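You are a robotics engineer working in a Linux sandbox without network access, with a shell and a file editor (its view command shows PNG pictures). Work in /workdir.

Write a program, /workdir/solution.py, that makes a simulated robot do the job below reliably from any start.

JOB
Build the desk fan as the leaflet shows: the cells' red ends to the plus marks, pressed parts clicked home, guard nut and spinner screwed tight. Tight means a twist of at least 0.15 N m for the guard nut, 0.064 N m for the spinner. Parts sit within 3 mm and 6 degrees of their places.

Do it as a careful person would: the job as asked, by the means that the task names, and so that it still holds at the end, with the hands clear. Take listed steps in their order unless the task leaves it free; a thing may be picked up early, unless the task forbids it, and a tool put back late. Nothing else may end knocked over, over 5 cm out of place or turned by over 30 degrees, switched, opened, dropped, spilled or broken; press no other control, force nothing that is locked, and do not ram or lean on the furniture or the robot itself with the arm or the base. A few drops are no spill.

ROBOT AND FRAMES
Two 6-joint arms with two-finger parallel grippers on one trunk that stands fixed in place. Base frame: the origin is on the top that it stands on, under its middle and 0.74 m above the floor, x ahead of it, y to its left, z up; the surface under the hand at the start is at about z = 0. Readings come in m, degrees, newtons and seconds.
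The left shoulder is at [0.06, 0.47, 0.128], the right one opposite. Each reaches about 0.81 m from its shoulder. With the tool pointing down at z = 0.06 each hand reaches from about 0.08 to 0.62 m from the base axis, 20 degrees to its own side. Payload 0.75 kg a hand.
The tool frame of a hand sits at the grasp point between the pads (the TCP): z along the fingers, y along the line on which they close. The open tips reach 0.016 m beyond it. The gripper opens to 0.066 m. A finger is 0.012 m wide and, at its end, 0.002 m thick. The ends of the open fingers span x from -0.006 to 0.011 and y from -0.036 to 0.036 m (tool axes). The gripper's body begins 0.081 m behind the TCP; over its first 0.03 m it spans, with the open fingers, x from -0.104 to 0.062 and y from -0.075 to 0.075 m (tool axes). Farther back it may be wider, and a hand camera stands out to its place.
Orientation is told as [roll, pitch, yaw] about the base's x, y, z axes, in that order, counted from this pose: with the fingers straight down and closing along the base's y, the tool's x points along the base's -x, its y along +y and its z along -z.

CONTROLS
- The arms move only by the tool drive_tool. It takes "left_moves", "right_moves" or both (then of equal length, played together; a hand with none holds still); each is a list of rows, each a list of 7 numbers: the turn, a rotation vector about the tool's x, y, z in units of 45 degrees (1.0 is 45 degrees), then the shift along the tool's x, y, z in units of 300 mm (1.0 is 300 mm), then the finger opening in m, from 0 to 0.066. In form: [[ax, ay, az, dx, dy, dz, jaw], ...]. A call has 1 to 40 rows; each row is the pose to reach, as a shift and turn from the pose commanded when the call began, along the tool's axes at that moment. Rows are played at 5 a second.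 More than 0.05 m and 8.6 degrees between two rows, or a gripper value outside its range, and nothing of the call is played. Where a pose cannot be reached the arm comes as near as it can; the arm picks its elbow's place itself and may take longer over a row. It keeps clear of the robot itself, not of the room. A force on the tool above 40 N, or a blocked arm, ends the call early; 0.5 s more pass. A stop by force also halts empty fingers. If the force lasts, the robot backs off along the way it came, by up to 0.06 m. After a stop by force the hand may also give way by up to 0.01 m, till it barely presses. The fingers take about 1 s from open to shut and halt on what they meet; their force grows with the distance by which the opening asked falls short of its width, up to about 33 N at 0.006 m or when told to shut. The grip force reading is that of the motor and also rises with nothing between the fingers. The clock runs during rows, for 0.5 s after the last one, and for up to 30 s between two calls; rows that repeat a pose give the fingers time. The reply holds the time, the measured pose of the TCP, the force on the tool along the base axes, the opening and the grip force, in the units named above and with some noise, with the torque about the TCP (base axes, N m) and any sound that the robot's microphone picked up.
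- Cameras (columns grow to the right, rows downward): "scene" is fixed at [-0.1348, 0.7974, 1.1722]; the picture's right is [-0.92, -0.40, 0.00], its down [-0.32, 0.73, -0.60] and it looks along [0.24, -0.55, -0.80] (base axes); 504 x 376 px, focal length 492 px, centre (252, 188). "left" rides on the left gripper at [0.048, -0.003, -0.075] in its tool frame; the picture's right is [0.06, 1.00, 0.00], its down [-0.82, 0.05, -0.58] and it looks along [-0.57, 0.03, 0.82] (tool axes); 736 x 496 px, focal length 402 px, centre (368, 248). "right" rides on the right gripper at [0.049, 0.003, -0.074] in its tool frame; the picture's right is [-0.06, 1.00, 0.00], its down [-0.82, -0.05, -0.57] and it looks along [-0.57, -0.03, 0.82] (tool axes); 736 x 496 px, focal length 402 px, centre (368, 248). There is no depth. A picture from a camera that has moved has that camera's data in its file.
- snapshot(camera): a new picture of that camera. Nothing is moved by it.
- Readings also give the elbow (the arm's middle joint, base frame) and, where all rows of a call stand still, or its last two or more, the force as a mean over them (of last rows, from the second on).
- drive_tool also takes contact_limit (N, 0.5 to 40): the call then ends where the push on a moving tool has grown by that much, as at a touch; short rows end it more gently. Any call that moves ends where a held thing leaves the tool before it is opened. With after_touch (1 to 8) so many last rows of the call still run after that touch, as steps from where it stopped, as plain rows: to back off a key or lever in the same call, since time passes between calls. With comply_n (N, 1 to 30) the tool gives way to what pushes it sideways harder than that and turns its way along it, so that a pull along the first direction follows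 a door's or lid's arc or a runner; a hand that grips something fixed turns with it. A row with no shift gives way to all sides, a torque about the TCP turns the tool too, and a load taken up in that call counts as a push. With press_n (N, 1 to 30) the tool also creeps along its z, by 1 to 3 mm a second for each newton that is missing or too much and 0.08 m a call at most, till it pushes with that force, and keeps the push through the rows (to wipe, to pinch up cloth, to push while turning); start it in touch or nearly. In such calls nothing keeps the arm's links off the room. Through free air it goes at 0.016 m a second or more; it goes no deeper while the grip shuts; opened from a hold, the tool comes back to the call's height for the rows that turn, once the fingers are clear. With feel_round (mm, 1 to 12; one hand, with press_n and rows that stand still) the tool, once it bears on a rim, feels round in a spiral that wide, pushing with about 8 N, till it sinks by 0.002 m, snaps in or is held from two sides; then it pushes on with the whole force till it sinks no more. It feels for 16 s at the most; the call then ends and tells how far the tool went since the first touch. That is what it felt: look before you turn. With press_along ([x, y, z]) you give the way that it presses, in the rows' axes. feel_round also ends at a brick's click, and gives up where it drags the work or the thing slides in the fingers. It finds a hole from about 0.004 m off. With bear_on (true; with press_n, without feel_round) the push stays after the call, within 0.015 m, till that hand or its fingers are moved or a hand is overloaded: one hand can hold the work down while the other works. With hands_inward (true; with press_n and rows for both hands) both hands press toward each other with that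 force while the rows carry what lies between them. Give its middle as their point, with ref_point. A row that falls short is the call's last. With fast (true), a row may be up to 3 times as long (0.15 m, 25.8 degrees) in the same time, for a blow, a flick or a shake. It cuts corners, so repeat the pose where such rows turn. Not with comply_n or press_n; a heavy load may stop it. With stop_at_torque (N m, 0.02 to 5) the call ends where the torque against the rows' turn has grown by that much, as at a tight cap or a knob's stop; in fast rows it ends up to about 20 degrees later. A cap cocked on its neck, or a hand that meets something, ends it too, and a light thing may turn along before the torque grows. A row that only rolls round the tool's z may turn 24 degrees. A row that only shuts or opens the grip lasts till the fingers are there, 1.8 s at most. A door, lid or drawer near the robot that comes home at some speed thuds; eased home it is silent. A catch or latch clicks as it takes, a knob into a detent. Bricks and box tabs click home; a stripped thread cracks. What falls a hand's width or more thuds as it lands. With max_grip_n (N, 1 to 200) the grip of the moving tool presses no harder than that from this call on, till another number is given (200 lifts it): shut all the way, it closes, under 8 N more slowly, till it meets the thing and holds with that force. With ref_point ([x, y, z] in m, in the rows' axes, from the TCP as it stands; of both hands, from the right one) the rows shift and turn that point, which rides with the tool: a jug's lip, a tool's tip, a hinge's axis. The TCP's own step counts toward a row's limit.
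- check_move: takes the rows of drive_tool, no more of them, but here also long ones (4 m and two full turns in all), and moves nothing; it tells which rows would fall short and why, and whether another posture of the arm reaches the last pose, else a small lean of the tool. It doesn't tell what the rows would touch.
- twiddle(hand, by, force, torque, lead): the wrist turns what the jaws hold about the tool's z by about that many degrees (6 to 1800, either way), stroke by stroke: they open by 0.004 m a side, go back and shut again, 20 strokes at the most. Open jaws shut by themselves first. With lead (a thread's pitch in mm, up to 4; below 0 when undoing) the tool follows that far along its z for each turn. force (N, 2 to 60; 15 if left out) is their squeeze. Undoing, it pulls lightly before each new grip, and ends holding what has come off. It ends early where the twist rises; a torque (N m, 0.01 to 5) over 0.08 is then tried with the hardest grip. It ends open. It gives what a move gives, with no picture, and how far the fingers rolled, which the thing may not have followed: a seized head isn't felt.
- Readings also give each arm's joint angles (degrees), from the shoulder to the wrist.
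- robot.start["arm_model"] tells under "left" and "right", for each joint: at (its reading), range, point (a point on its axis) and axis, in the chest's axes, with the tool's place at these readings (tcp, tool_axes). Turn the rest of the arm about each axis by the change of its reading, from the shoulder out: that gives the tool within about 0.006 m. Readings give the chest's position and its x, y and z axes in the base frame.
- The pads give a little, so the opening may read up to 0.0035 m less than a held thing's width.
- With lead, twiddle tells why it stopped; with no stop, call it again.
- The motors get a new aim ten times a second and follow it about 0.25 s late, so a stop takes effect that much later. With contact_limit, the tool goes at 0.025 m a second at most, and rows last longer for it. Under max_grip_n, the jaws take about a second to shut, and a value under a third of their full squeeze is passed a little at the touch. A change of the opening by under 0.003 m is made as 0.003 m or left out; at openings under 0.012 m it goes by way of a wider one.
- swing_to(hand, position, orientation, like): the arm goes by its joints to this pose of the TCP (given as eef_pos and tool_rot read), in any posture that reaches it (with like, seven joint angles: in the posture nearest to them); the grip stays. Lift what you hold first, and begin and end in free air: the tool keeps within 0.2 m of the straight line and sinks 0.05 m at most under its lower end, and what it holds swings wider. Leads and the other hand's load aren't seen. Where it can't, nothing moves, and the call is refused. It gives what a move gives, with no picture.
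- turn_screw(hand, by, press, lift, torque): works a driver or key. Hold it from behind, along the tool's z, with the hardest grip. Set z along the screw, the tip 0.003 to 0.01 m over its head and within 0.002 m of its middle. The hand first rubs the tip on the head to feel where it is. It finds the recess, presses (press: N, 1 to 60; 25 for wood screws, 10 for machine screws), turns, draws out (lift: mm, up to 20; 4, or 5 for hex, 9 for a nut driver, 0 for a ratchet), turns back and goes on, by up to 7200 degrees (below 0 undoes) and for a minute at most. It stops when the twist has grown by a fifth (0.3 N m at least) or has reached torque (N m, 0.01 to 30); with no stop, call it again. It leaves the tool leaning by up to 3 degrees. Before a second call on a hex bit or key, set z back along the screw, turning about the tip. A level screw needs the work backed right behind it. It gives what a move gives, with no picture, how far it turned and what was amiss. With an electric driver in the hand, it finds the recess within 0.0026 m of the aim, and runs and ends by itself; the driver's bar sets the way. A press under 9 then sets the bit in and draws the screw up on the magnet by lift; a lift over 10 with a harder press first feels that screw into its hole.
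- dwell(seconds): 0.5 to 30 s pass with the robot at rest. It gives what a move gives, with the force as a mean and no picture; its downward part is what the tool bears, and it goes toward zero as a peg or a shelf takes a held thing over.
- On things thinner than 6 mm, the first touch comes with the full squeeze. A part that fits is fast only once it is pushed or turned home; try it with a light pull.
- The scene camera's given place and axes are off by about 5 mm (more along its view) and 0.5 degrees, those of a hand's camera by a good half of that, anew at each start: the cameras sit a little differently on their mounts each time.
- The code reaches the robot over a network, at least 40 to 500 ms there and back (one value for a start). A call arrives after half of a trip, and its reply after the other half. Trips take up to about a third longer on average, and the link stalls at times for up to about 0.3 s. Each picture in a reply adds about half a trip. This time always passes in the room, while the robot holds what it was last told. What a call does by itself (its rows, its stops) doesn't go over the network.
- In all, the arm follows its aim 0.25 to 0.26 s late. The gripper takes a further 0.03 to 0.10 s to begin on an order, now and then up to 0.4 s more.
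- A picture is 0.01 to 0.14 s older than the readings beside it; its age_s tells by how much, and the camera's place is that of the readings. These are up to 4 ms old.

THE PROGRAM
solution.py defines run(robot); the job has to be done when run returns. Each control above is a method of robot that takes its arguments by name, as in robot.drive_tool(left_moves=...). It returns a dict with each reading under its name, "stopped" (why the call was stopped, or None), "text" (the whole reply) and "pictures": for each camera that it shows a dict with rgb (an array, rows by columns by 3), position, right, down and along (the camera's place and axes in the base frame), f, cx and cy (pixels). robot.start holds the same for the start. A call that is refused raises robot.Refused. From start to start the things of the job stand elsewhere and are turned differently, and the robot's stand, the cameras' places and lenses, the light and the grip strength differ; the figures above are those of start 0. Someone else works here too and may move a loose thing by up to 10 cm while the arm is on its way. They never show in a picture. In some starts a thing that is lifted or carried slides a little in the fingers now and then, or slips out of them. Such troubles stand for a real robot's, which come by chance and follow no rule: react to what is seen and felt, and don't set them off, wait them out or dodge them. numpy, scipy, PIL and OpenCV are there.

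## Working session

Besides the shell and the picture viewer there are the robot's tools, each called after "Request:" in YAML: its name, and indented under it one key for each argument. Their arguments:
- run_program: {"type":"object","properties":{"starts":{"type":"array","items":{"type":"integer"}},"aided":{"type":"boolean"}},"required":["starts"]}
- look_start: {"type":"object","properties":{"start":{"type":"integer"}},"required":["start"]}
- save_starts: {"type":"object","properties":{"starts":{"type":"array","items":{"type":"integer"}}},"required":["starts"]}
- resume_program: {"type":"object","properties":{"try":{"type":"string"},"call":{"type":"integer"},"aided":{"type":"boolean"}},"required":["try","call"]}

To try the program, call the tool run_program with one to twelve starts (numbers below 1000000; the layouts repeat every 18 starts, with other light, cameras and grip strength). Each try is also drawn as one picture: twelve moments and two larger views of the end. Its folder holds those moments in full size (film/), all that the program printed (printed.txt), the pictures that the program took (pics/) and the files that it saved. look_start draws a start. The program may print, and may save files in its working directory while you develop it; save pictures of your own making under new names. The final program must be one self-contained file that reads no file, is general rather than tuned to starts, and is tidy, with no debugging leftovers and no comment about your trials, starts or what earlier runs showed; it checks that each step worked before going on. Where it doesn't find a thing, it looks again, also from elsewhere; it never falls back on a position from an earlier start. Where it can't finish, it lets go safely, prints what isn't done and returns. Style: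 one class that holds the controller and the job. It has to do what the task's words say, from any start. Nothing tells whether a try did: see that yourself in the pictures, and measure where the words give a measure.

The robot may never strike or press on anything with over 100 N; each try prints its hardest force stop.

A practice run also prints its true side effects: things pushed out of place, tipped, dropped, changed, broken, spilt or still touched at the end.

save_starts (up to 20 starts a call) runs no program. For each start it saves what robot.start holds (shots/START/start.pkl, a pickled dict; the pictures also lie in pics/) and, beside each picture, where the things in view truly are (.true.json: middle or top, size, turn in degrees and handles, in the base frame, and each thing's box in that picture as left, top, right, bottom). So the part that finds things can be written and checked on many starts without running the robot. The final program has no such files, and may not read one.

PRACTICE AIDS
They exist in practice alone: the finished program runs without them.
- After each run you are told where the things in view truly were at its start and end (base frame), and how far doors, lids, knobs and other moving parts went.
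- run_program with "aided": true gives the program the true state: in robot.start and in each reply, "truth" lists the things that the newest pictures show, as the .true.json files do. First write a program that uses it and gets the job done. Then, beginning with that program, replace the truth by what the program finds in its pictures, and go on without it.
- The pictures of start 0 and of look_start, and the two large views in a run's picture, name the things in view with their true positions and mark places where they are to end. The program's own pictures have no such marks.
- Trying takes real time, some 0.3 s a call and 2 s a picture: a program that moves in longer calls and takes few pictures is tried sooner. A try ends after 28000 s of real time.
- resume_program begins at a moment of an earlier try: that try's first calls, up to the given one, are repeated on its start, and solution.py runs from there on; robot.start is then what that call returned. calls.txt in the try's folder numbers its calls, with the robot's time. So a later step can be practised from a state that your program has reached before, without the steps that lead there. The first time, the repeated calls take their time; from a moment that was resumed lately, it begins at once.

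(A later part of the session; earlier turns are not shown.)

```bash
cd /workdir; cat src/50_arm.py
```

```text
# ---------------------------------------------------------------- arms
# Joints: waist, shoulder, elbow, forearm roll, wrist pitch, wrist roll.

SHOULDERS = {"left": np.array([60.0, 470.0, 128.0]), "right": np.array([60.0, -470.0, 128.0])}
UPPER_ARM, FOREARM, WRIST, KINK = 305.85, 300.0, 199.8, 11.22
JOINT_ENDS = np.array([[-174, -103, 16, -174, 3, -174], [174, 69, 177, 174, 125, 174]])
JOINT_RANGE = np.array([[-170, -98, 26, -70, 18, -165], [170, 66, 170, 70, 122, 165]])
LEVEL_RANGE = np.array([[-170, -98, 26, -150, 30, -165], [170, 66, 170, 150, 115, 165]])
STIFFNESS = np.array([43, 265, 227, 10.4, 37, 10.4])  # N m per radian
PLAY = np.array([0.14, 1.05, 0.39, 0.13, 0.25, 0.2])
SAG = np.array([0, -1.0, -0.3, 0, 0, 0])
STILL = np.array([0.015, 0.02, 0.03, 0.04, 0.04, 0.15])
LAZY = np.array([0, 0, 1.5, 0.5, 0, 0.4])
WIDEST = 66.0
FINGER_GREY = np.array([0.97, 1.0, 0.92])

# Balls (x, y, z, radius) that fill a shut finger and the rest of the hand, in the tool's frame.
FINGER_BALLS = np.array([(-1, 1, 16, 1.2), (7, 1, 16, 1.2), (-2.5, 3, 9, 2.5), (7.5, 3, 9, 2.5), (-4, 5.5, -1, 4.5),
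                         (8, 5.5, -1, 4.5), (-7, 9, -14, 6.5), (9, 9, -14, 6.5), (-10, 13, -31, 9.5),
                         (10, 13, -31, 9.5), (-12, 15, -55, 15), (17, 15, -55, 15)])
HAND_BALLS = np.array([(0, -55, -103, 24), (0, -20, -103, 24), (0, 20, -103, 24), (0, 55, -103, 24), (42, 0, -92, 24),
                       (42, 0, -125, 26), (-45, 0, -115, 30), (-80, 0, -118, 30), (0, 0, -145, 45), (0, 0, -200, 45)])


def joint_frames(hand, q):
    """For each joint a frame on its axis, and last the tool's frame."""
    frames = [shift(*SHOULDERS[hand]) @ rot_z(q[0])]
    for link in (rot_y(q[1] + KINK), shift(z=UPPER_ARM) @ rot_y(q[2] - KINK), shift(z=FOREARM) @ rot_z(q[3]),
                 rot_y(q[4]), rot_z(q[5]), shift(z=WRIST)):
        frames.append(frames[-1] @ link)
    return frames


def forward(hand, q):
    return joint_frames(hand, q)[-1]


def joint_twists(hand, q, frame):
    """How a frame that rides on the tool moves, in its own axes, per degree of each joint."""
    return np.column_stack([adjoint(inverse(frame) @ at)[:, 3 + axis]
                            for at, axis in zip(joint_frames(hand, q), (2, 1, 1, 2, 1, 2))])


def solve(hand, tool):
    """The joints that give the tool this pose; a pose beyond reach gets a straight arm."""
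    wrist = carry(tool, (0, 0, -WRIST)) - SHOULDERS[hand]
    bend = np.arccos(np.clip((wrist @ wrist - UPPER_ARM ** 2 - FOREARM ** 2) / (2 * UPPER_ARM * FOREARM), -1, 1))
    lift = (np.arctan2(np.hypot(*wrist[:2]), wrist[2])
            - np.arctan2(FOREARM * np.sin(bend), UPPER_ARM + FOREARM * np.cos(bend)))
    rest = inverse(rot_z(bearing(wrist)) @ rot_y(np.degrees(lift + bend))) @ tool
    return np.r_[bearing(wrist), np.degrees(lift) - KINK, np.degrees(bend) + KINK, bearing(rest[:2, 2]),
                 tilt_of(rest), bearing((-rest[2, 0], rest[2, 1]))]


def from_base(arm, t):
    return norm(t[:2, 3] - SHOULDERS[arm.name][:2])


def slack(arm, tool, limits=JOINT_RANGE):
    """By how many degrees the nearest joint stays within its range; below zero the pose is out of reach.

    The elbow's degrees count less: the straighter it is, the more of its friction reads as a force."""
    q = solve(arm.name, tool) - arm.offsets[:6]
    return min(((q - limits[0]) / (1, 1, 3, 1, 1, 1)).min(), (limits[1] - q).min(), (from_base(arm, tool) - 100) / 4)


def aimed(arm, goal, q, movers):
    """The joints q, with the movers so changed that the finger tips, or the part that they hold, lie as at the goal.

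    Two movers leave the height as it comes."""
    q, frame, count = q.copy(), arm.grip if arm.part else TIPS, len(movers)
    for _ in range(2):
        at = shift(*(forward(arm.name, q) @ frame)[:3, 3])
        q[movers] += np.linalg.solve(joint_twists(arm.name, q, at)[:count, movers], (goal @ frame - at)[:count, 3])
    return q


def straight(hand, start, end, count):
    """Joints along the tool's straight way from one pose to another."""
    turn = turn_of(inverse(start) @ end)
    return [solve(hand, pose((start @ spin(k * turn))[:3, :3], start[:3, 3] + k * (end[:3, 3] - start[:3, 3])))
            for k in np.linspace(0, 1, count + 1)]


def paced(hand, path, speed):
    """The path's points for one row after the other: about `speed` mm apart, and easing in and out."""
    path = np.array(path)
    steps = np.abs(np.diff(path, axis=0))
    tools = [forward(hand, q) for q in path]
    moves = np.array([twist_of(inverse(a) @ b) for a, b in zip(tools, tools[1:])])
    cost = np.maximum(np.linalg.norm(moves[:, :3], axis=1) / speed,
                      np.maximum(np.linalg.norm(moves[:, 3:], axis=1), steps.max(1)) / 7.5)
    marks = np.r_[0, np.cumsum(cost + 1e-6)]
    count = int(np.ceil(marks[-1])) + (2 if marks[-1] > 2 else 0)
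    rates = np.minimum(np.minimum(np.arange(1, count + 1), np.arange(count, 0, -1)) / 3, 1)
    return [np.array([np.interp(m, marks, joint) for joint in path.T]) for m in np.cumsum(rates) / rates.sum() * marks[-1]]


def hand_balls(gap):
    finger = FINGER_BALLS + (0, gap / 2, 0, 0)
    return np.vstack([finger, finger * (1, -1, 1, 1), HAND_BALLS])


def finger_corners(gap, side, z):
    """The corners of a finger's cross-section at a place along the tool."""
    middle, share = TIPS[0, 3], (TIPS[2, 3] - z) / 46
    return rectangle(middle - 5 - 16.1 * share, middle + 5 + 9.5 * share,
                     side * (gap / 2 + 4.5 * share), side * (gap / 2 + 1.8 + 19.8 * share), z)


def fingers_shape(gap):
    fingers = [solid(finger_corners(gap, s, TIPS[2, 3]) + finger_corners(gap, s, -29), DARK) for s in (1, -1)]
    both = trimmed(shape(*fingers), lambda x, y, z: z > -19)
    both.edges[:, 12] = 0
    return both


def finger_mask(view, tool, gap):
    """The pixels that the fingers hide."""
    mask = np.zeros(view.image.shape[:2], np.uint8)
    for s in (1, -1):
        root = [c for z in (-43, -70) for c in rectangle(-26, 32, s * (gap / 2 + 5), s * (gap / 2 + 27), z)]
        for corners in (finger_corners(gap, s, TIPS[2, 3]) + finger_corners(gap, s, -43), finger_corners(gap, s, -32) + root):
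            pixels = np.clip(project(view, carry(tool, corners)), -5000, 5000)
            cv2.fillConvexPoly(mask, cv2.convexHull(np.round(pixels).astype(np.int32)), 1)
    return cv2.dilate(mask, np.ones((9, 9)))


def white_balance(view, tool, gap):
    """The gains that take the camera's colour cast away, going by the grey of the fingers."""
    colour = np.median(view.image[cv2.erode(finger_mask(view, tool, gap), np.ones((41, 41))) > 0], axis=0)
    return FINGER_GREY * colour[1] / colour


# ---------------------------------------------------------------- calibration
# The joints read a little off and the cameras sit a little off. Both are constant, so they follow
# from sightings of things that stand still on the mat, and of the fingers.

OFFSET_SIGMAS = np.r_[1.5, 1.0, 1.0, 3.5, 3.5, 3.5, 4, 4, 4, 0.35, 0.35, 0.35]
SIGHT_SIGMAS = np.array([0.35, 0.35, 0.35, 0.08, 0.08, 0.08])


def sighting(samples, noise=SIGHT_SIGMAS):
    """What the view tells of the body's pose as seen from the camera.

    Its `spot` is to stand for the body's place on the mat; it stays None for the fingers."""
    view, item = samples.view, samples.body
    gaps, weights = misfit(samples, 0.8)
    slopes = sensitivities(samples)[0] * np.sqrt(weights / 2.5)[:, None]
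    known, pull = slopes.T @ slopes, slopes.T @ (gaps * np.sqrt(weights / 2.5))
    relative = inverse(view.pose) @ item.pose
    size_error = (0.3 + 3 * ramp(relative[2, 3], 220, 300)) / np.ptp(samples.pixels, axis=0).max()
    blur = noise + (0, 0, size_error * relative[2, 3], 0, 0, 0)
    spread = adjoint(inverse(relative)) * blur
    soften = np.linalg.inv(np.eye(6) + known @ spread @ spread.T)
    return SimpleNamespace(arm=view.arm, joints=view.joints, relative=relative, known=soften @ known, pull=soften @ pull,
                           spot=None)


def camera_of(arm, joints):
    return forward(arm.name, joints + arm.offsets[:6]) @ arm.mount @ from_twist(arm.offsets[6:])


def calibrate(arms, sightings):
    """Sets the arms' offsets and the spots' poses so that they explain the sightings."""
    spots = list({id(s.spot): s.spot for s in sightings if s.spot is not None}.values())
    start = {id(node): 12 * k for k, node in enumerate(arms)}
    start.update({id(spot): 12 * len(arms) + 6 * k for k, spot in enumerate(spots)})
    size = 12 * len(arms) + 6 * len(spots)
    for tolerance in (3000, 300, 60, 20, 20):
        matrix, vector = np.zeros((size, size)), np.zeros(size)

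        def add(index, slopes, known, pull):
            matrix[np.ix_(index, index)] += slopes.T @ known @ slopes
            vector[index] += slopes.T @ pull

        for arm in arms:
            add(start[id(arm)] + np.arange(12), np.eye(12), np.diag(OFFSET_SIGMAS ** -2), -arm.offsets / OFFSET_SIGMAS ** 2)
        for spot in spots:
            firm = np.array([100, 100, 0.3, 0.1, 0.1, 30]) ** -2.0
            upright = twist_of(inverse(spot.pose) @ shift(*spot.pose[:2, 3]) @ rot_z(yaw_of(spot.pose)))
            add(start[id(spot)] + np.arange(6), np.eye(6), np.diag(firm), firm * upright)
        for s in sightings:
            joints, camera = s.joints + s.arm.offsets[:6], camera_of(s.arm, s.joints)
            index = start[id(s.arm)] + np.arange(12)
            slopes = -np.c_[joint_twists(s.arm.name, joints, camera @ s.relative), adjoint(inverse(s.relative))]
            if s.spot is None:
                where, slopes[:, :6] = forward(s.arm.name, joints), 0
            else:
                where, index, slopes = s.spot.pose, np.r_[index, start[id(s.spot)] + np.arange(6)], np.c_[slopes, np.eye(6)]
            miss = twist_of(inverse(camera @ s.relative) @ where)
            s.misfit = miss @ s.known @ miss
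            trust = 1 / (1 + s.misfit / tolerance)
            add(index, slopes, trust * s.known, trust * (s.pull - s.known @ miss))
        doubt = np.linalg.inv(matrix)
        change = doubt @ vector
        for arm in arms:
            own = slice(start[id(arm)], start[id(arm)] + 12)
            arm.offsets, arm.doubt = arm.offsets + change[own], doubt[own, own]
        for spot in spots:
            spot.pose = spot.pose @ from_twist(change[start[id(spot)]:][:6])
```

```bash
cd /workdir; sed -n 1,260p src/60_builder.py
```

```text
# ---------------------------------------------------------------- the robot and the job

STAND = np.array([disc(52, 900)] + [disc(r, top, at[:2]) for at in SHOULDERS.values() for r, top in ((108, 80), (80, 190))])
NEAREST_LEAFLET = (385, -290, 290)
# Poses of the left tool (x, y, z, yaw, lean) that show its half of the mat; the right tool mirrors them.
VANTAGES = np.array([(170, 160, 300, 0, 15), (400, 230, 270, 45, 20), (450, 440, 300, -90, 15),
                     (540, 410, 280, -165, 20), (330, 330, 310, -135, 20), (370, 100, 310, -165, 20)])
DETOURS = np.array([(0, 0, 0, 0, 0), (-30, 30, -30, 20, -5), (-30, -10, -50, -15, 0)])
# Ways to look at a point: the tool's yaw, its lean and the pitch of the arm's plane.
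OUTLOOKS = ((0, 0, 10), (90, 10, 20), (150, 0, 30), (-90, 10, 20))
LEANS = ((0,), (10, -10), (20, -20), (30, -30), (40, -40))
# Twists by which a part may lie off its seat.
ASKEW = np.array([(0, 0, 0, 0, 0, 0), (0, 0, 7, 0, 0, 0)] + [np.r_[0, 0, 5, 0, 0, 0] + sign * size * np.eye(6)[axis]
                 for axis, size in ((0, 5), (1, 5), (3, 10), (4, 10)) for sign in (1, -1)])
IDEAL_AXIS = np.array([240, 5])
STROKE = (-150, 120)
PINCH_GAP = 46.0


class Setback(Exception):
    """A step went wrong; another try may put it right."""


def alike(thing, t, mm, degrees):
    """Whether the thing stands at that pose, as far as its looks tell."""
    return (norm(thing.pose[:2, 3] - t[:2, 3]) < mm
            and abs(wrap(yaw_of(thing.pose) - yaw_of(t), thing.kind.period or 1)) < degrees)


def apart(thing, other):
    """The least distance between the outlines of two things, seen from above."""
    return min(distances(a.kind.blocks, upright(a.pose), carry(upright(b.pose, -99), b.kind.rim)).min()
               for a, b in ((thing, other), (other, thing)))


def imagined(name, t):
    return SimpleNamespace(kind=KIT[name], pose=t)


class FanBuilder:
    def __init__(self, robot):
        self.robot, self.reply = robot, robot.start
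        self.arms = [self.new_arm(name) for name in SHOULDERS]
        self.parts, self.fan, self.fixtures, self.walls = [], [], [], [wedge(*NEAREST_LEAFLET)]
        self.sightings, self.tried, self.site, self.last_seen, self.clicks, self.sweeps = [], [], None, None, 0, 0
        self.steps = [("finding the parts", "survey"), ("placing the foot", "place_foot")]
        self.steps += [(f"fitting the {'second ' * index}{name}", "install", name, index)
                       for name, sort in KIT.items() for index in range(len(sort.seats))]

    # ------------------------------------------------------------ readings and plain moves

    def new_arm(self, name):
        read, view = self.read_tool(name), make_view(self.reply["pictures"][name])
        return SimpleNamespace(name=name, side=np.sign(SHOULDERS[name][1]), aim=read, adrift=True, parked=False,
                               mount=inverse(read) @ view.pose, balance=white_balance(view, read, WIDEST),
                               offsets=np.zeros(12), doubt=np.diag(OFFSET_SIGMAS ** 2), sag=SAG.copy(),
                               jaw=WIDEST, part=None, grip=None, first_grip=None, width=0.0)

    def call(self, control, **arguments):
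        """Uses a control, and keeps count of the joints that are heard to click home or to come apart."""
        reply = getattr(self.robot, control)(**arguments)
        heard = str(reply.get("heard"))
        self.clicks += heard.count("snap") - heard.count("pop")
        if control not in ("snapshot", "check_move"):
            self.reply = reply
        return reply

    def read_tool(self, name):
        rot = Rotation.from_euler("xyz", self.reply[name + "_tool_rot"], degrees=True).as_matrix()
        return pose(rot, 1000 * np.array(self.reply[name + "_eef_pos"])) @ DOWN

    def read_joints(self, arm):
        return solve(arm.name, self.read_tool(arm.name))

    def joints(self, arm):
        return self.read_joints(arm) + arm.offsets[:6]

    def tool(self, arm):
        """Where the tool truly is."""
        return forward(arm.name, self.joints(arm))

    def gap(self, arm):
        return 1000 * self.reply[arm.name + "_grip_width"]

    def rows(self, arm, aims):
        moves = [twist_of(inverse(arm.aim) @ aim) for aim in aims]
        return {arm.name + "_moves": [np.r_[move[3:] / 45, move[:3] / 300, arm.jaw / 1000].tolist() for move in moves]}

    def play(self, arm, aims, **options):
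        """Commands one tool pose a row. False tells that the arm was stopped or fell short."""
        steps, last, longer = [], arm.aim, 3 if options.get("fast") else 1
        for aim in aims:
            move = twist_of(inverse(last) @ aim)
            count = int(np.ceil(max(norm(move[:3]) / 49, norm(move[3:]) / 8.4, 0.5) / longer))
            steps += [last @ from_twist(move * k / count) for k in range(1, count + 1)]
            last = aim
        arm.parked = False
        for first in range(0, len(steps), 40):
            reply = self.call("drive_tool", **self.rows(arm, steps[first:first + 40]), **options)
            arm.aim = steps[:first + 40][-1]
            cut = reply["stopped"] or any("as far as" in key for key in reply)
            if cut:
                self.take_command(arm)
            self.check_grip(arm, cut)
            if cut:
                return False
        return True

    def take_command(self, arm):
        """Makes the commanded pose known again after a call that changed it by itself."""
        arm.aim, arm.adrift = forward(arm.name, self.read_joints(arm) + arm.sag), True
        angles = Rotation.from_matrix((arm.aim @ DOWN)[:3, :3]).as_euler("xyz", degrees=True)
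        try:
            self.call("swing_to", hand=arm.name, position=(arm.aim[:3, 3] / 1000).tolist(), orientation=angles.tolist())
        except self.robot.Refused:
            arm.aim = self.read_tool(arm.name)
        else:
            arm.adrift = False

    def check_grip(self, arm, wait=False):
        """Fingers that have closed further than the part allows have lost it."""
        if arm.part and wait:
            self.play(arm, [arm.aim] * 5)
        if arm.part and self.gap(arm) < min(0.8 * arm.width, arm.width - 1.3):
            part, arm.part = arm.part, None
            part.pose = self.tool(arm) @ arm.grip
            if part.seat is not None and norm((part.pose - self.place_of(part))[:3, 3]) < 40:
                raise Setback(f"the {part.name} slipped out of the fingers at its place")
            self.lose(part, "slipped out of the fingers")

    def follow(self, arm, path, rest=2, free=True):
        """Takes the joints along a path, leading each by its sag and its play, and rests them there."""
        start = here = self.joints(arm)
        heading, aims = np.zeros(6), []
        for q in np.clip(path, *JOINT_ENDS + arm.offsets[:6] - arm.sag + np.outer((1, -1), PLAY)):
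            moving = np.abs(q - here) > STILL
            heading, here = np.where(moving, np.sign(q - here), heading), np.where(moving, q, here)
            aims.append(here - arm.offsets[:6] + arm.sag + heading * PLAY)
        if rest:
            aims += aims[-1:] * (rest - 1) + [aims[-1] - heading * PLAY * (0, 1, 1, 0, 0, 0)]
        done = self.play(arm, [forward(arm.name, aim) for aim in aims])
        if free and not done and norm((self.tool(arm) - forward(arm.name, here))[:3, 3]) > 12:
            raise Setback(f"the {arm.name} arm was held up on its way")
        if free and done and rest and not arm.adrift:
            trust = ramp(np.abs(here - start).max(), -20, 15)
            arm.sag = np.clip(arm.sag + trust * (here - self.joints(arm)), SAG - 2, SAG + 2)
        return done

    def glide(self, arm, goal, speed=12, rest=2, free=True):
        """Takes the tool straight to a pose."""
        start = self.tool(arm)
        count = 1 + int(norm(goal[:3, 3] - start[:3, 3]) / 15 + norm(turn_of(inverse(start) @ goal)) / 10)
        return self.follow(arm, paced(arm.name, straight(arm.name, start, goal, count), speed), rest, free)

    def rise(self, arm, by):
        tool = self.tool(arm)
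        self.glide(arm, self.lifted(arm, tool, tool[2, 3] + by), speed=20)

    def miss(self, arm, goal):
        """How far the finger tips, or the part that they hold, lie from their place at the goal."""
        return ((self.tool(arm) - goal) @ (arm.grip if arm.part else TIPS))[:3, 3]

    def nearby(self, arm, goal):
        """Joints for a pose close by. Since joints start with a jerk, those that can be spared stay as they are."""
        here, exact = self.joints(arm), solve(arm.name, goal)
        return aimed(arm, goal, np.where(np.abs(exact - here) < LAZY, here, exact), [0, 1, 4])

    def creep(self, arm, goal, free=True):
        self.follow(arm, paced(arm.name, [self.joints(arm), self.nearby(arm, goal)], 12), free=free)

    def trim(self, arm, goal, movers=(0, 4), free=True):
        """Takes up most of a small miss with the joints that move finely: the waist and those of the wrist."""
        here = self.joints(arm)
        self.follow(arm, [here + 0.8 * (aimed(arm, goal, here, list(movers)) - here)], free=free)

    def sink(self, arm, goal, within=0.5, deep=1.0):
        """Comes down on a pose in ever shorter steps."""
        for tries in range(16):
            miss, slackness = self.miss(arm, goal), 1 + max(tries - 6, 0) / 5
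            if miss[2] > 4:
                self.glide(arm, raised(goal, 6 if miss[2] > 10 else 2.5))
            elif abs(miss[2]) > deep * slackness:
                self.creep(arm, raised(goal, 0.3 if miss[2] > 0 else 1))
            elif norm(miss[:2]) > within * slackness:
                self.trim(arm, goal)
            else:
                return
        raise Setback(f"the {arm.name} hand does not get to its place")

    def roll(self, arm, by, pace=24, **options):
        """Turns the wrist alone."""
        count = max(1, int(np.ceil(abs(by) / pace)))
        aims = [arm.aim @ rot_z(by * k / count) for k in range(1, count + 1)]
        return self.play(arm, aims + aims[-1:] * 3, fast=abs(by) / count > 8, **options)

    def set_jaw(self, arm, width):
        arm.jaw = float(np.clip(width, 0, WIDEST))
        self.play(arm, [arm.aim] * 2)

    def push(self, arm, force, over=None):
        """Bears down with so many N and without a side load, where the tool is or straight over a pose."""
        goal = self.tool(arm)
        if over is not None:
            goal = raised(over, goal[2, 3] - over[2, 3])
        q = self.nearby(arm, goal)
        down = joint_twists(arm.name, q, shift(*(goal @ TIPS)[:3, 3]))[2] * -np.degrees(1) / 1000
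        give = np.degrees(down * force / STIFFNESS)
        play = arm.sag + PLAY * np.where(np.abs(down) > 0.05, np.sign(down), 0)
        start, end = solve(arm.name, arm.aim), q - arm.offsets[:6] + play + give
        return self.play(arm, [forward(arm.name, start + (end - start) * min(k / 3, 1)) for k in range(1, 6)])

    # ------------------------------------------------------------ keeping clear

    def holder(self, part):
        return next((arm for arm in self.arms if arm.part is part), None)

    def standing(self, *without):
        """The parts on the mat or in the fan, but for those named."""
        return [p for p in self.parts if not self.holder(p) and all(p is not other for other in without)]

    def loose(self, *without):
        return self.standing(*without, *self.fan)

    def clearance(self, tool, gap, things, arm=None):
        """The least distance of a hand, with what that arm holds, from the things and from the room."""
        balls = hand_balls(gap)
        if arm and arm.part:
            points = carry(arm.grip, arm.part.kind.rim)
            balls = np.vstack([balls, np.c_[points, np.zeros(len(points))]])
        points = carry(tool, balls[:, :3])
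        rooms = [distances(thing.kind.blocks, thing.pose, points) for thing in things]
        rooms += [(planes[:, :3] @ points.T + planes[:, 3:]).max(0) for planes in self.walls]
        rooms += [distances(STAND, np.eye(4), points)] + [points[:, 2]] * bool(arm)
        return (np.min(rooms, axis=0) - balls[:, 3]).min()

    def lifted(self, arm, tool, level):
        """The pose raised to a level, and drawn toward the shoulder as far as it takes to keep the elbow bent."""
        high = raised(tool, max(level - tool[2, 3], 0))
        inward = unit(np.r_[SHOULDERS[arm.name][:2] - tool[:2, 3], 0])
        bend = min(solve(arm.name, tool)[2] - 1, 50) if arm.part and arm.part.seat is None else 0
        for pull in range(0, 200, 5):
            if solve(arm.name, shift(*pull * inward) @ high)[2] > max(bend, JOINT_RANGE[0, 2]):
                return shift(*pull * inward) @ high
        return tool

    def travel(self, arm, goal, rest=2, alone=True):
        """Goes up, over and down to a pose by the lowest way that is clear, the other arm being out of the way."""
        if alone:
            self.park(self.arms[arm is self.arms[0]])
        if arm.adrift:
            self.take_command(arm)
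        start, things, ways = self.tool(arm), self.standing() + self.fixtures, []
        for level in (0, 70, 100, 130, 160, 190, 220, 250, 280):
            ends = [self.lifted(arm, end, level) for end in (start, goal)]
            over = np.linspace(*[solve(arm.name, end) for end in ends], 16)
            room = min(self.clearance(forward(arm.name, q), WIDEST, things, arm) for q in over)
            ways.append((min(room, 22) - level / 100, ends, over))
            if room >= 22:
                break
        _, ends, over = max(ways, key=lambda way: way[0])
```

```bash
cd /workdir; sed -n 261,507p src/60_builder.py
```

```text
        legs = [straight(arm.name, start, ends[0], 6), over, straight(arm.name, ends[1], goal, 6)]
        self.follow(arm, [q for leg in legs if np.ptp(leg, axis=0).max() > 0.01 or leg is over
                          for q in paced(arm.name, leg, 35)], rest)

    def meets_itself(self, arm, tool):
        """Whether the robot tells that the arm would meet its own base on coming down to the pose."""
        if from_base(arm, tool) > 240:
            return False
        self.park(arm)
        closer = shift(*6 * unit((SHOULDERS[arm.name] - tool[:3, 3]) * (1, 1, 0))) @ tool
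        down = [solve(arm.name, raised(closer, up)) - arm.offsets[:6] for up in range(72, -4, -15)]
        here = self.read_joints(arm)
        over = np.r_[down[0][0], here[1:5], down[0][5]]
        way = [(here + over) / 2, over] + down
        return "body" in self.call("check_move", **self.rows(arm, [forward(arm.name, q) for q in way]))["text"]

    def park(self, arm):
        if not arm.parked:
            self.travel(arm, shift(280, 437 * arm.side, 200) @ DOWN, rest=0, alone=False)
            arm.parked = True

    # ------------------------------------------------------------ looking

    def look(self, arm):
        view = make_view(self.call("snapshot", camera=arm.name)["pictures"][arm.name], arm.balance)
        view.arm, view.joints, view.gap = arm, self.read_joints(arm), self.gap(arm)
        return self.orient(view)

    def orient(self, view):
        """Gives the view the camera's pose as the present calibration has it."""
        arm = view.arm
        view.tool, view.read = forward(arm.name, view.joints + arm.offsets[:6]), camera_of(arm, view.joints)
        slopes = np.c_[joint_twists(arm.name, view.joints + arm.offsets[:6], view.read), np.eye(6)]
        view.sigmas = np.sqrt(np.diag(slopes @ arm.doubt @ slopes.T) + (1.5 * SIGHT_SIGMAS) ** 2)
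        view.pose = view.read.copy()
        view.mask = finger_mask(view, view.tool, view.gap)
        return view

    def look_from(self, arm, tools):
        """A view from the first of these poses that is within reach and clear, as a list of one or none."""
        for tool in tools:
            if slack(arm, tool) > 0 and self.clearance(tool, WIDEST, self.standing(), arm) > 22:
                arm.jaw = arm.jaw if arm.part else WIDEST
                self.travel(arm, tool)
                return [self.look(arm)]
        return []

    def look_round(self, arm, point, distance):
        """Views of a point from one side after the other."""
        plane = rot_z(bearing(point - SHOULDERS[arm.name]))
        for yaw, lean, pitch in OUTLOOKS:
            tools = [plane @ rot_y(-pitch - more) @ rot_z(arm.side * yaw) @ DOWN @ rot_y(lean) for more in (0, 10, 20, 30, -10)]
            ahead = carry(arm.mount, distance * unit((0, -0.2, 1)))
            yield from self.look_from(arm, [shift(*point - carry(tool, ahead)) @ tool for tool in tools])

    def sweep(self, arm, detour):
        """Views of the arm's half of the mat."""
        views = []
        for vantage in VANTAGES:
            views += self.look_from(arm, [shift(x, arm.side * y, z) @ rot_z(arm.side * yaw) @ DOWN @ rot_y(lean)
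                                          for x, y, z, yaw, lean in (vantage + detour, vantage)])
        return views

    def free_arms(self, point):
        """The arms that hold nothing, the one nearer to the point first."""
        return sorted((arm for arm in self.arms if not arm.part), key=lambda arm: norm(point - SHOULDERS[arm.name]))

    def sight(self, view, thing, reach=0):
        """Fits a thing that stands on the mat to the view, within so many pixels of where it is believed to be."""
        item = body(thing.kind.shape, thing.pose)
        others = [body(p.kind.shape, p.pose, free=False, grow=1.5) for p in self.standing(thing)]
        if reach:
            slide(view, item, others, reach)
        return settle(view, thing.kind, item, others)

    def sight_fingers(self, view):
        """Finds the camera's place in the hand from the fingers in the picture."""
        view.mask, view.pose = None, view.read.copy()
        item = body(fingers_shape(view.gap), view.tool, free=False)
        pixels, _ = best_shift(view, item, [], 36)
        view.pose = view.pose @ shift(*-pixels / 4)
        found = fit([(view, item)], [tie(None, view, view.read, OFFSET_SIGMAS[6:])], reaches=(16, 10, 6, 3))[0]
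        if found.share > 0.7:
            self.sightings.append(sighting(found.samples, 0.2 * SIGHT_SIGMAS))
        self.orient(view)

    def note(self, part, finds):
        """Keeps what the fits tell of the part's place, for calibrating."""
        for found in finds:
            if found.sighting and part.pose[2, 3] < 1:
                found.sighting.spot = part.spot
                self.sightings.append(found.sighting)

    def recalibrate(self, views=()):
        calibrate(self.arms, self.sightings)
        for part in self.loose():
            if any(s.spot is part.spot for s in self.sightings):
                part.pose = upright(part.spot.pose)
        for view in views:
            self.orient(view)

    def missing(self, names=KIT):
        return [name for name in names if sum(p.name == name for p in self.parts) < KIT[name].count]

    def take_stock(self, views, names):
        """Adds the parts of the named kinds that the views agree on, and calibrates on them."""
        reach = 8 + 18 * max((view.sigmas[3:].max() for view in views), default=0)
        finds = []
        for find in (f for view in views for f in hunt(view, names, self.standing())):
            if not any(f.kind is find.kind and alike(f, find.pose, 4, 8) for f in finds):
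                find.views = [view for view in views if shown_share(view, find) > 0.5]
                find.checks = [self.sight(view, find, reach) for view in find.views]
                find.support = sum(check.score or -0.15 * (check.count > 60) for check in find.checks)
                finds.append(find)
        for find in sorted(finds, key=lambda f: -f.support):
            sort = find.kind
            if find.support > 0.3 and self.missing([sort.name]) and all(
                    distances(p.kind.blocks, p.pose, [find.pose[:3, 3]])[0] > 0.5 * sort.core for p in self.loose()):
                cradled = sort.name == "cell" and np.mean(
                    [mat_beside(view, check.pose) for view, check in zip(find.views, find.checks) if check.good]) < 0.4
                part = SimpleNamespace(name=sort.name, kind=sort, pose=upright(find.pose, CRADLE * cradled),
                                       spot=SimpleNamespace(pose=find.pose), seat=None, rise=0.0)
                self.parts.append(part)
                self.note(part, find.checks)
        self.recalibrate(views)

    def lose(self, part, why):
        self.parts = [p for p in self.parts if p is not part]
        self.fan = [p for p in self.fan if p is not part]
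        self.last_seen = upright(part.pose)[:3, 3]
        raise Setback(f"the {part.name} {why}")

    def search(self):
        """Looks for the parts that are missing: first round the place where one was lost, then everywhere."""
        arms = self.free_arms(self.last_seen)
        for view in self.look_round(arms[0], self.last_seen, 300):
            self.take_stock([view], self.missing())
            if not self.missing():
                return
        self.sweeps += 1
        for arm in arms:
            self.take_stock(self.sweep(arm, DETOURS[self.sweeps % len(DETOURS)]), self.missing())
            if not self.missing():
                return
        raise Setback("not found: " + ", ".join(self.missing()))

    def locate(self, arm, part, reach=0):
        """Measures from close by where a part is, and tells whether that is still where it was."""
        view = self.look(arm)
        if part.seat is not None:
            return bool(self.sight_fan(view, part))
        for pixels, looser in ((reach, 0), (80, 0), (80, 3)):
            view.sigmas[2] += looser
            found = self.sight(view, part, pixels)
            if found.good:
                break
        else:
            self.lose(part, "is not where it was")
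        stayed = alike(part, found.pose, 12, 8)
        part.pose = found.pose if part.kind.period else shift(*found.pose[:3, 3]) @ rot_z(yaw_of(part.pose))
        part.spot = SimpleNamespace(pose=part.pose)
        return stayed

    def sight_held(self, view, guess, sigmas, reaches):
        """Fits the part in the hand, starting from a guess of how it lies there."""
        view.pose, view.free = view.read.copy(), False
        item = body(view.arm.part.kind.shape, view.tool @ guess)
        found = fit([(view, item)], [tie(None, item, item.pose, sigmas, inverse(guess) @ TIPS)], reaches=reaches)[0]
        found.grip, view.free = inverse(view.tool) @ item.pose, True
        return found

    def measure_grip(self, view, again=True):
        """Finds how the part lies in the hand. It may have slid between the pads, or turned about them."""
        arm = view.arm
        found = self.sight_held(view, arm.grip, (1.5, 0.3, 1.5, 1, 2, 1.5), (12, 8, 5, 3))
        steady = (0.25, 0.25, 0.12, 0.5, 0.3, 0.5) if again else (1.0, 0.3, 1.5, 0.5, 0.3, 1.5)
        unmoved = self.sight_held(view, arm.grip, steady, (6, 3) if again else (12, 8, 5, 3))
        found = unmoved if unmoved.share > found.share - 0.08 else found
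        for spread in (1, 2):
            if found.share < 0.65:
                others = [self.sight_held(view, TIPS @ from_twist(spread * np.array([x, 0, z, 0, turn, 0])) @ inverse(TIPS) @ arm.grip,
                                          (3, 0.5, 3, 5, 8, 5), (16, 10, 6, 3))
                          for x, z, turn in product((-5, 0, 5), (0, 3, 6), (-12, 0, 12))]
                found = max([found] + [f for f in others if f.count > 25 and f.share > max(found.share + 0.1, 0.62)],
                            key=lambda f: f.share)
        if found.share < 0.5:
            raise Setback(f"the {arm.part.name} is not seen in the hand")
        arm.grip = found.grip @ rot_z(0 if arm.part.kind.period else -yaw_of(inverse(arm.grip) @ found.grip))
        return found

    def fitted(self, name):
        return [p for p in self.fan if p.name == name]

    def place_of(self, part):
        """The part's place in the fan, going by the part that carries it."""
        parent = self.fitted(part.kind.parent)[0]
        return upright(parent.pose @ inverse(parent.seat) @ part.seat, part.seat[2, 3])

    def sight_fan(self, view, doubtful=None):
        """Fits the fan as far as it is built, and moves it to where the hand sees it. False if it is not there.

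        A doubtful part is left free to be off its place; the fit of that part is returned."""
        arm, view.pose = view.arm, view.read.copy()
        parts = self.fan + [doubtful] * (doubtful is not None and all(p is not doubtful for p in self.fan))
        bodies = [body(p.kind.built, p.pose) for p in parts]
        ties = [tie(None, view, view.read, view.sigmas), tie(None, bodies[0], upright(parts[0].pose), (1, 1, 0.3, 0.1, 0.1, 1.5))]
        for part, item in zip(parts[1:], bodies[1:]):
            carrier = [p.name for p in parts].index(part.kind.parent)
            play = (3, 3, 2, 3, 3, 6) if part is doubtful else (0.15,) * 6 if part.kind.clicks else (0.5, 0.5, 0.5, 0.4, 0.4, 0.8)
            ties.append(tie(bodies[carrier], item, inverse(parts[carrier].seat) @ raised(part.seat, part.rise), play))
        held = [body(arm.part.kind.shape, view.tool @ arm.grip, free=False, grow=1.0)] if arm.part else []
        finds = fit([(view, item) for item in bodies], ties, held, (14, 9, 5, 3), most=350)
        sure = [found for found, part in zip(finds, parts) if part is not doubtful]
        if sum(found.count * (found.share - 0.42) for found in sure) < 15:
            return False
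        for part, item in zip(parts, bodies):
            part.pose = view.read @ inverse(view.pose) @ item.pose
        return next((found for found, part in zip(finds, parts) if part is doubtful), finds[0])

    def watch_fan(self, view, doubtful=None):
        """Sights the fan before the hand goes to it. If it has moved, it is looked for and the step begins anew."""
        found = self.sight_fan(view, doubtful)
        if not found:
            self.find_fan()
            raise Setback("the fan had moved")
        return found

    def find_fan(self):
        """Looks for the fan from the side, in case it has slid or turned."""
        foot = self.fan[0]
        middle = carry(foot.pose, (0, 15, 40))
        for arm in self.free_arms(middle):
            for view in self.look_round(arm, middle, 250):
                before, guesses = [p.pose for p in self.fan], []
                for yaw in range(-72, 73, 6):
                    item = body(foot.kind.shape, foot.pose @ on_axis(0) @ rot_z(yaw) @ inverse(on_axis(0)))
                    guesses.append((slide(view, item, [], 170), item.pose))
                for _, guess in sorted(guesses, key=lambda g: -g[0])[:2]:
                    for part in self.fan:
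                        part.pose = guess @ raised(part.seat, part.rise)
                    found = self.sight_fan(view)
                    if found and found.share > 0.6 and found.count > 100:
                        return
                for part, t in zip(self.fan, before):
                    part.pose = t
        raise Setback("the fan is not seen")
```

```bash
cd /workdir; sed -n 1,260p src/70_job.py
```

```text
    # ------------------------------------------------------------ picking up and setting down

    def round_about(self, part):
        """What the hand has to keep clear of while it takes the part: not what the part lies on."""
        near = 40 if part.pose[2, 3] > 1 else 0
        fixtures = [f for f in self.fixtures if distances(f.kind.blocks, f.pose, [upright(part.pose)[:3, 3]])[0] > near]
        return fixtures + (self.standing(part) if part.seat is None else self.loose(part))

    def appraise(self, arm, part, hold, lean, things):
        """How good a grip is, with the fingers leaning about the line on which they close. None if it is no good."""
        grasp = raised(hold.tips, 5 * abs(np.sin(np.radians(lean)))) @ rot_y(lean) @ inverse(TIPS)
        tool = part.pose @ grasp
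        reach = min(slack(arm, tool), slack(arm, raised(tool, 30)))
        if reach < 0:
            return None
        gaps = np.minimum(hold.width + np.array([20, 12, 7] if part.seat is None else [part.kind.opening]), WIDEST)
        room, gap = max((min(self.clearance(tool, gap, things), (gap - hold.width) / 2), gap) for gap in gaps)
        key = (arm.name, id(part), id(hold), lean)
        worn = max(self.tried.count(key) - 1, 0)
        score = min(room, 8) + min(reach, 12) / 2 - abs(lean) / 4 - abs(solve(arm.name, tool)[5]) / 100 - hold.cost - 4 * worn
        return SimpleNamespace(score=score, easy=min(room, reach) > 3 and not worn, key=key, arm=arm, width=hold.width,
                               grasp=grasp, gap=gap) if room > 1.5 else None

    def placing(self, arm, part, grip, goal):
        """Of the turns in which a part, held thus, fits a goal, the one that suits the arm best. None if none does."""
        in_fan, options = goal[2, 3] > 1, []
        things = self.fixtures + (self.loose(part) if in_fan else self.standing(part))
        gap = min(part.kind.grips[0].width + part.kind.opening, WIDEST)
        for turn in part.kind.turns:
            tool = goal @ rot_z(turn) @ inverse(grip)
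            reach = min(slack(arm, raised(tool, up)) for up in (0, part.kind.entry + 25))
            if reach > 0 and self.clearance(tool, gap, things) > 1:
                room = self.clearance(raised(tool, 8), gap, self.fan if in_fan else things)
                options.append((min(reach, 12) + min(room, 6) - abs(solve(arm.name, tool)[5]) / 60, turn))
        return rot_z(max(options)[1]) if options else None

    def choose(self, part, goals):
        """The best hand and grip to take the part to one of the goals, upright if that can be."""
        things, chosen = self.round_about(part), []
        for leans in LEANS:
            plans = [self.appraise(arm, part, hold, lean, things)
                     for arm in self.free_arms(part.pose[:3, 3]) for hold in part.kind.grips for lean in leans]
            for plan in sorted(filter(None, plans), key=lambda plan: -plan.score):
                if (any(self.placing(plan.arm, part, inverse(plan.grasp), goal) is not None for goal in goals)
                        and not self.meets_itself(plan.arm, part.pose @ plan.grasp)):
                    chosen.append(plan)
                    break
            if chosen and chosen[-1].easy:
                break
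        return max(chosen, key=lambda plan: plan.score, default=None)

    def take(self, part, goals):
        """Picks the part up so that it can be brought to one of the goals. Returns the arm, or None if no grip serves."""
        if self.holder(part):
            return self.holder(part)
        plan = self.choose(part, goals)
        if plan is None:
            return None
        self.tried.append(plan.key)
        arm, tool = plan.arm, part.pose @ plan.grasp
        arm.jaw = WIDEST
        self.travel(arm, self.lifted(arm, tool, tool[2, 3] + 60))
        stayed = self.locate(arm, part, 40)
        if stayed:
            arm.jaw = plan.gap
            over = np.clip(part.kind.height + 8 - (plan.grasp @ TIPS)[2, 3], 15, 22)
            self.glide(arm, raised(part.pose @ plan.grasp, over), speed=20)
            stayed = self.locate(arm, part)
        if not stayed:
            raise Setback(f"the {part.name} has moved")
        self.sink(arm, part.pose @ plan.grasp)
        grip = inverse(self.tool(arm)) @ part.pose
        grip[1, 3] = inverse(plan.grasp)[1, 3]
        self.set_jaw(arm, 0)
        self.play(arm, [arm.aim] * 2)
        if not max(plan.width - 4, 1) < self.gap(arm) < plan.width + 2:
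            self.set_jaw(arm, plan.gap)
            raise Setback(f"the fingers have not got hold of the {part.name}")
        arm.part, arm.grip, arm.first_grip, arm.width = part, grip, grip, self.gap(arm)
        self.rise(arm, 35)
        self.measure_grip(self.look(arm), again=False)
        return arm

    def let_go(self, arm, part):
        self.push(arm, 0)
        arm.part = None
        self.set_jaw(arm, self.gap(arm) + part.kind.opening)
        self.rise(arm, 45)

    def set_down(self, arm, goals):
        """Stands the held part on the mat, at the first of the goals that the arm can serve."""
        part = arm.part
        turns = ((goal, self.placing(arm, part, arm.grip, goal)) for goal in goals)
        goal = next((goal @ turn for goal, turn in turns if turn is not None), None)
        if goal is None:
            raise Setback(f"there is no place to set the {part.name} down")
        self.travel(arm, raised(goal, 25) @ inverse(arm.grip))
        with suppress(Setback):
            self.measure_grip(self.look(arm))
            self.sink(arm, raised(goal, 2) @ inverse(arm.grip), within=1.0)
        self.glide(arm, raised(goal, -1.5) @ inverse(arm.grip), free=False)
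        if arm.part is None:
            raise Setback(f"the {part.name} slipped out of the fingers")
        part.pose, part.seat = upright(self.tool(arm) @ arm.grip), None
        self.let_go(arm, part)
        self.locate(arm, part, 30)

    def hinders(self, thing, site, margin=0):
        """Whether a part would lie under the foot, or too near the guards when its turn comes."""
        guard, names = imagined("back guard", site @ on_axis(0)), list(KIT)
        if norm((thing.pose - site)[:2, 3]) > thing.kind.radius + 190:
            return False
        if names.index(thing.kind.name) > names.index("back guard") and (
                apart(thing, guard) < 12 + margin
                or distances(guard.kind.blocks, guard.pose, [thing.pose[:3, 3]])[0] < 58 + margin):
            return True
        return apart(thing, imagined("foot", site)) < 22 + margin

    def free_spots(self, part):
        """Some clear places for the part, within easy reach and not far from where it is."""
        here, spots = part.pose[:2, 3], []
        others = self.standing(part) + self.fixtures
        places = [np.array([x, y]) for x in range(120, 521, 20) for y in range(-420, 421, 20)]
        for at in sorted(places, key=lambda at: norm(at - here)):
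            spot = imagined(part.name, shift(*at) @ rot_z(yaw_of(part.pose)))
            rim = carry(spot.pose, spot.kind.rim)
            if (240 < min(norm(at - shoulder[:2]) for shoulder in SHOULDERS.values()) < 500
                    and all(norm(at - other[:2, 3]) > 30 for other in spots)
                    and distances(STAND, np.eye(4), rim).min() > 75
                    and all((planes[:, :3] @ rim.T + planes[:, 3:]).max(0).min() > 40 for planes in self.walls)
                    and not self.hinders(spot, self.site, 12) and all(apart(spot, other) > 28 for other in others)):
                spots.append(spot.pose)
                if len(spots) == 10:
                    break
        return spots

    def relocate(self, part):
        """Takes the foot to the site, and any other part to a clear place. Failing that, it goes back where it stood."""
        spots = [self.site] if part.name == "foot" else self.free_spots(part)
        arm = self.take(part, spots)
        if arm is None:
            raise Setback(f"the {part.name} cannot be moved")
        self.set_down(arm, spots + [part.pose] * bool(part.pose[2, 3] < 1))

    # ------------------------------------------------------------ joining

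    def line_up(self, arm):
        """Measures the part in the hand and the fan under it, in one picture."""
        view = self.look(arm)
        self.measure_grip(view)
        self.watch_fan(view)

    def over_place(self, arm, up):
        """The tool's pose that has the held part so high over its place."""
        return raised(self.place_of(arm.part), up) @ inverse(arm.grip)

    def height(self, arm):
        return self.miss(arm, self.over_place(arm, 0))[2]

    def approach(self, arm, seat):
        """Brings the held part to just over its seat. Since it hides much of the fan, the first look is from aside."""
        part, entry = arm.part, arm.part.kind.entry
        part.seat, turn = seat, self.placing(arm, part, arm.grip, self.fan[0].pose @ seat)
        if turn is None:
            raise Setback(f"the {part.name} cannot reach its place as it is held")
        part.seat = seat @ turn
        aside = [self.over_place(arm, entry + 45) @ shift(25, y) for y in (70, -70)]
        for view in self.look_from(arm, sorted(aside, key=lambda tool: from_base(arm, tool))):
            self.watch_fan(view)
        self.travel(arm, self.over_place(arm, entry + 22))
        self.line_up(arm)
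        self.sink(arm, self.over_place(arm, entry + 8), within=1.0, deep=2.0)
        self.line_up(arm)
        if tilt_of(inverse(arm.first_grip) @ arm.grip) > 5 and len(self.tried) < 4:
            raise Setback(f"the {part.name} has tipped in the fingers")
        self.sink(arm, self.over_place(arm, entry + 2))

    def insert(self, arm):
        """Lowers the held part into its seat, pushes it down there and lets go."""
        part, sort, clicks = arm.part, arm.part.kind, self.clicks
        for up in range(sort.entry - 2, -1, -3):
            self.creep(arm, self.over_place(arm, up), free=False)
            if self.height(arm) > up + 4 or self.clicks > clicks:
                break
            if norm(self.miss(arm, self.over_place(arm, up))[:2]) > 0.7:
                self.trim(arm, self.over_place(arm, up), free=False)
        firm = sort.clicks and sort.name != "clip"
        for force in (4, 7, 11, 15, 19, 23, 27) if firm else (2, 3) if sort.clicks else (3, 3, 4):
            if (self.clicks > clicks or not self.push(arm, force, self.over_place(arm, 0))
                    or (force > 10 and not -3 < self.height(arm) < sort.stall)):
                break
        home = self.clicks > clicks
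        if firm and not home:
            with suppress(Setback):
                self.measure_grip(self.look(arm))
        if not home and self.height(arm) > sort.stall:
            self.push(arm, 0)
            self.rise(arm, sort.entry + 15)
            raise Setback(f"the {part.name} does not go in")
        part.rise = max(self.height(arm), 0) if sort.thread else 2.2 * (sort.name == "clip" and not home)
        part.pose = raised(self.place_of(part), part.rise)
        self.fan.append(part)
        self.let_go(arm, part)
        if not home:
            self.verify(arm, part)

    def seated(self, arm, part):
        """Whether a part that has been left in the fan sits at its place. If it is not there at all, it is lost."""
        askew = []
        for view in chain([self.look(arm)], self.look_round(arm, carry(self.place_of(part), part.kind.shape.middle), 200)):
            for guess in ASKEW:
                part.pose = raised(self.place_of(part), part.rise) @ from_twist(guess)
                found = self.sight_fan(view, part)
                if not found or found.share > 0.6:
                    break
            if not found:
                self.find_fan()
            elif found.count > 25 and found.share > 0.6:
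                miss = twist_of(inverse(raised(self.place_of(part), part.rise)) @ part.pose)
                if (norm(miss[:2]) < 2 and -4 < miss[2] < 2.2 and norm(miss[3:5]) < 3.5
                        and (part.kind.period != 180 or abs(miss[5]) < 4)):
                    return True
                askew.append(part.pose)
                if len(askew) == 2:
                    break
        if not askew:
            self.lose(part, "is not in its place")
        part.pose = askew[-1]
        return False

    def verify(self, arm, part):
        """A part that does not sit at its place is no longer counted to the fan."""
        if not self.seated(arm, part):
            self.fan = [p for p in self.fan if p is not part]
            raise Setback(f"the {part.name} sits askew")

    def twist(self, arm):
        """The torque in N m that holds the wrist back, its own friction included."""
        return -self.read_tool(arm.name)[:3, 2] @ self.reply[arm.name + "_moment"]

    def nudge(self, arm):
        self.roll(arm, 3)
        return self.twist(arm)

    def screw_grip(self, arm, part):
        """The upright tool on the part's axis, its wrist turned back for a stroke."""
        tool = raised(self.place_of(part), part.rise + part.kind.grips[0].tips[2, 3] + TIPS[2, 3]) @ DOWN
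        return tool @ rot_z(STROKE[0] - solve(arm.name, tool)[5])

    def stroke(self, arm, part, friction):
        """Turns the gripped part as far as the wrist goes, and tells whether it has come tight.

        Pressing down keeps the foot from turning along."""
        needed = friction + part.kind.thread[1]
        while self.read_joints(arm)[5] < STROKE[1] - 5:
            self.push(arm, 6)
            free = self.roll(arm, STROKE[1] - self.read_joints(arm)[5], pace=8, stop_at_torque=0.04)
            if free and self.twist(arm) < friction + 0.05:
                break
            self.push(arm, 9)
```

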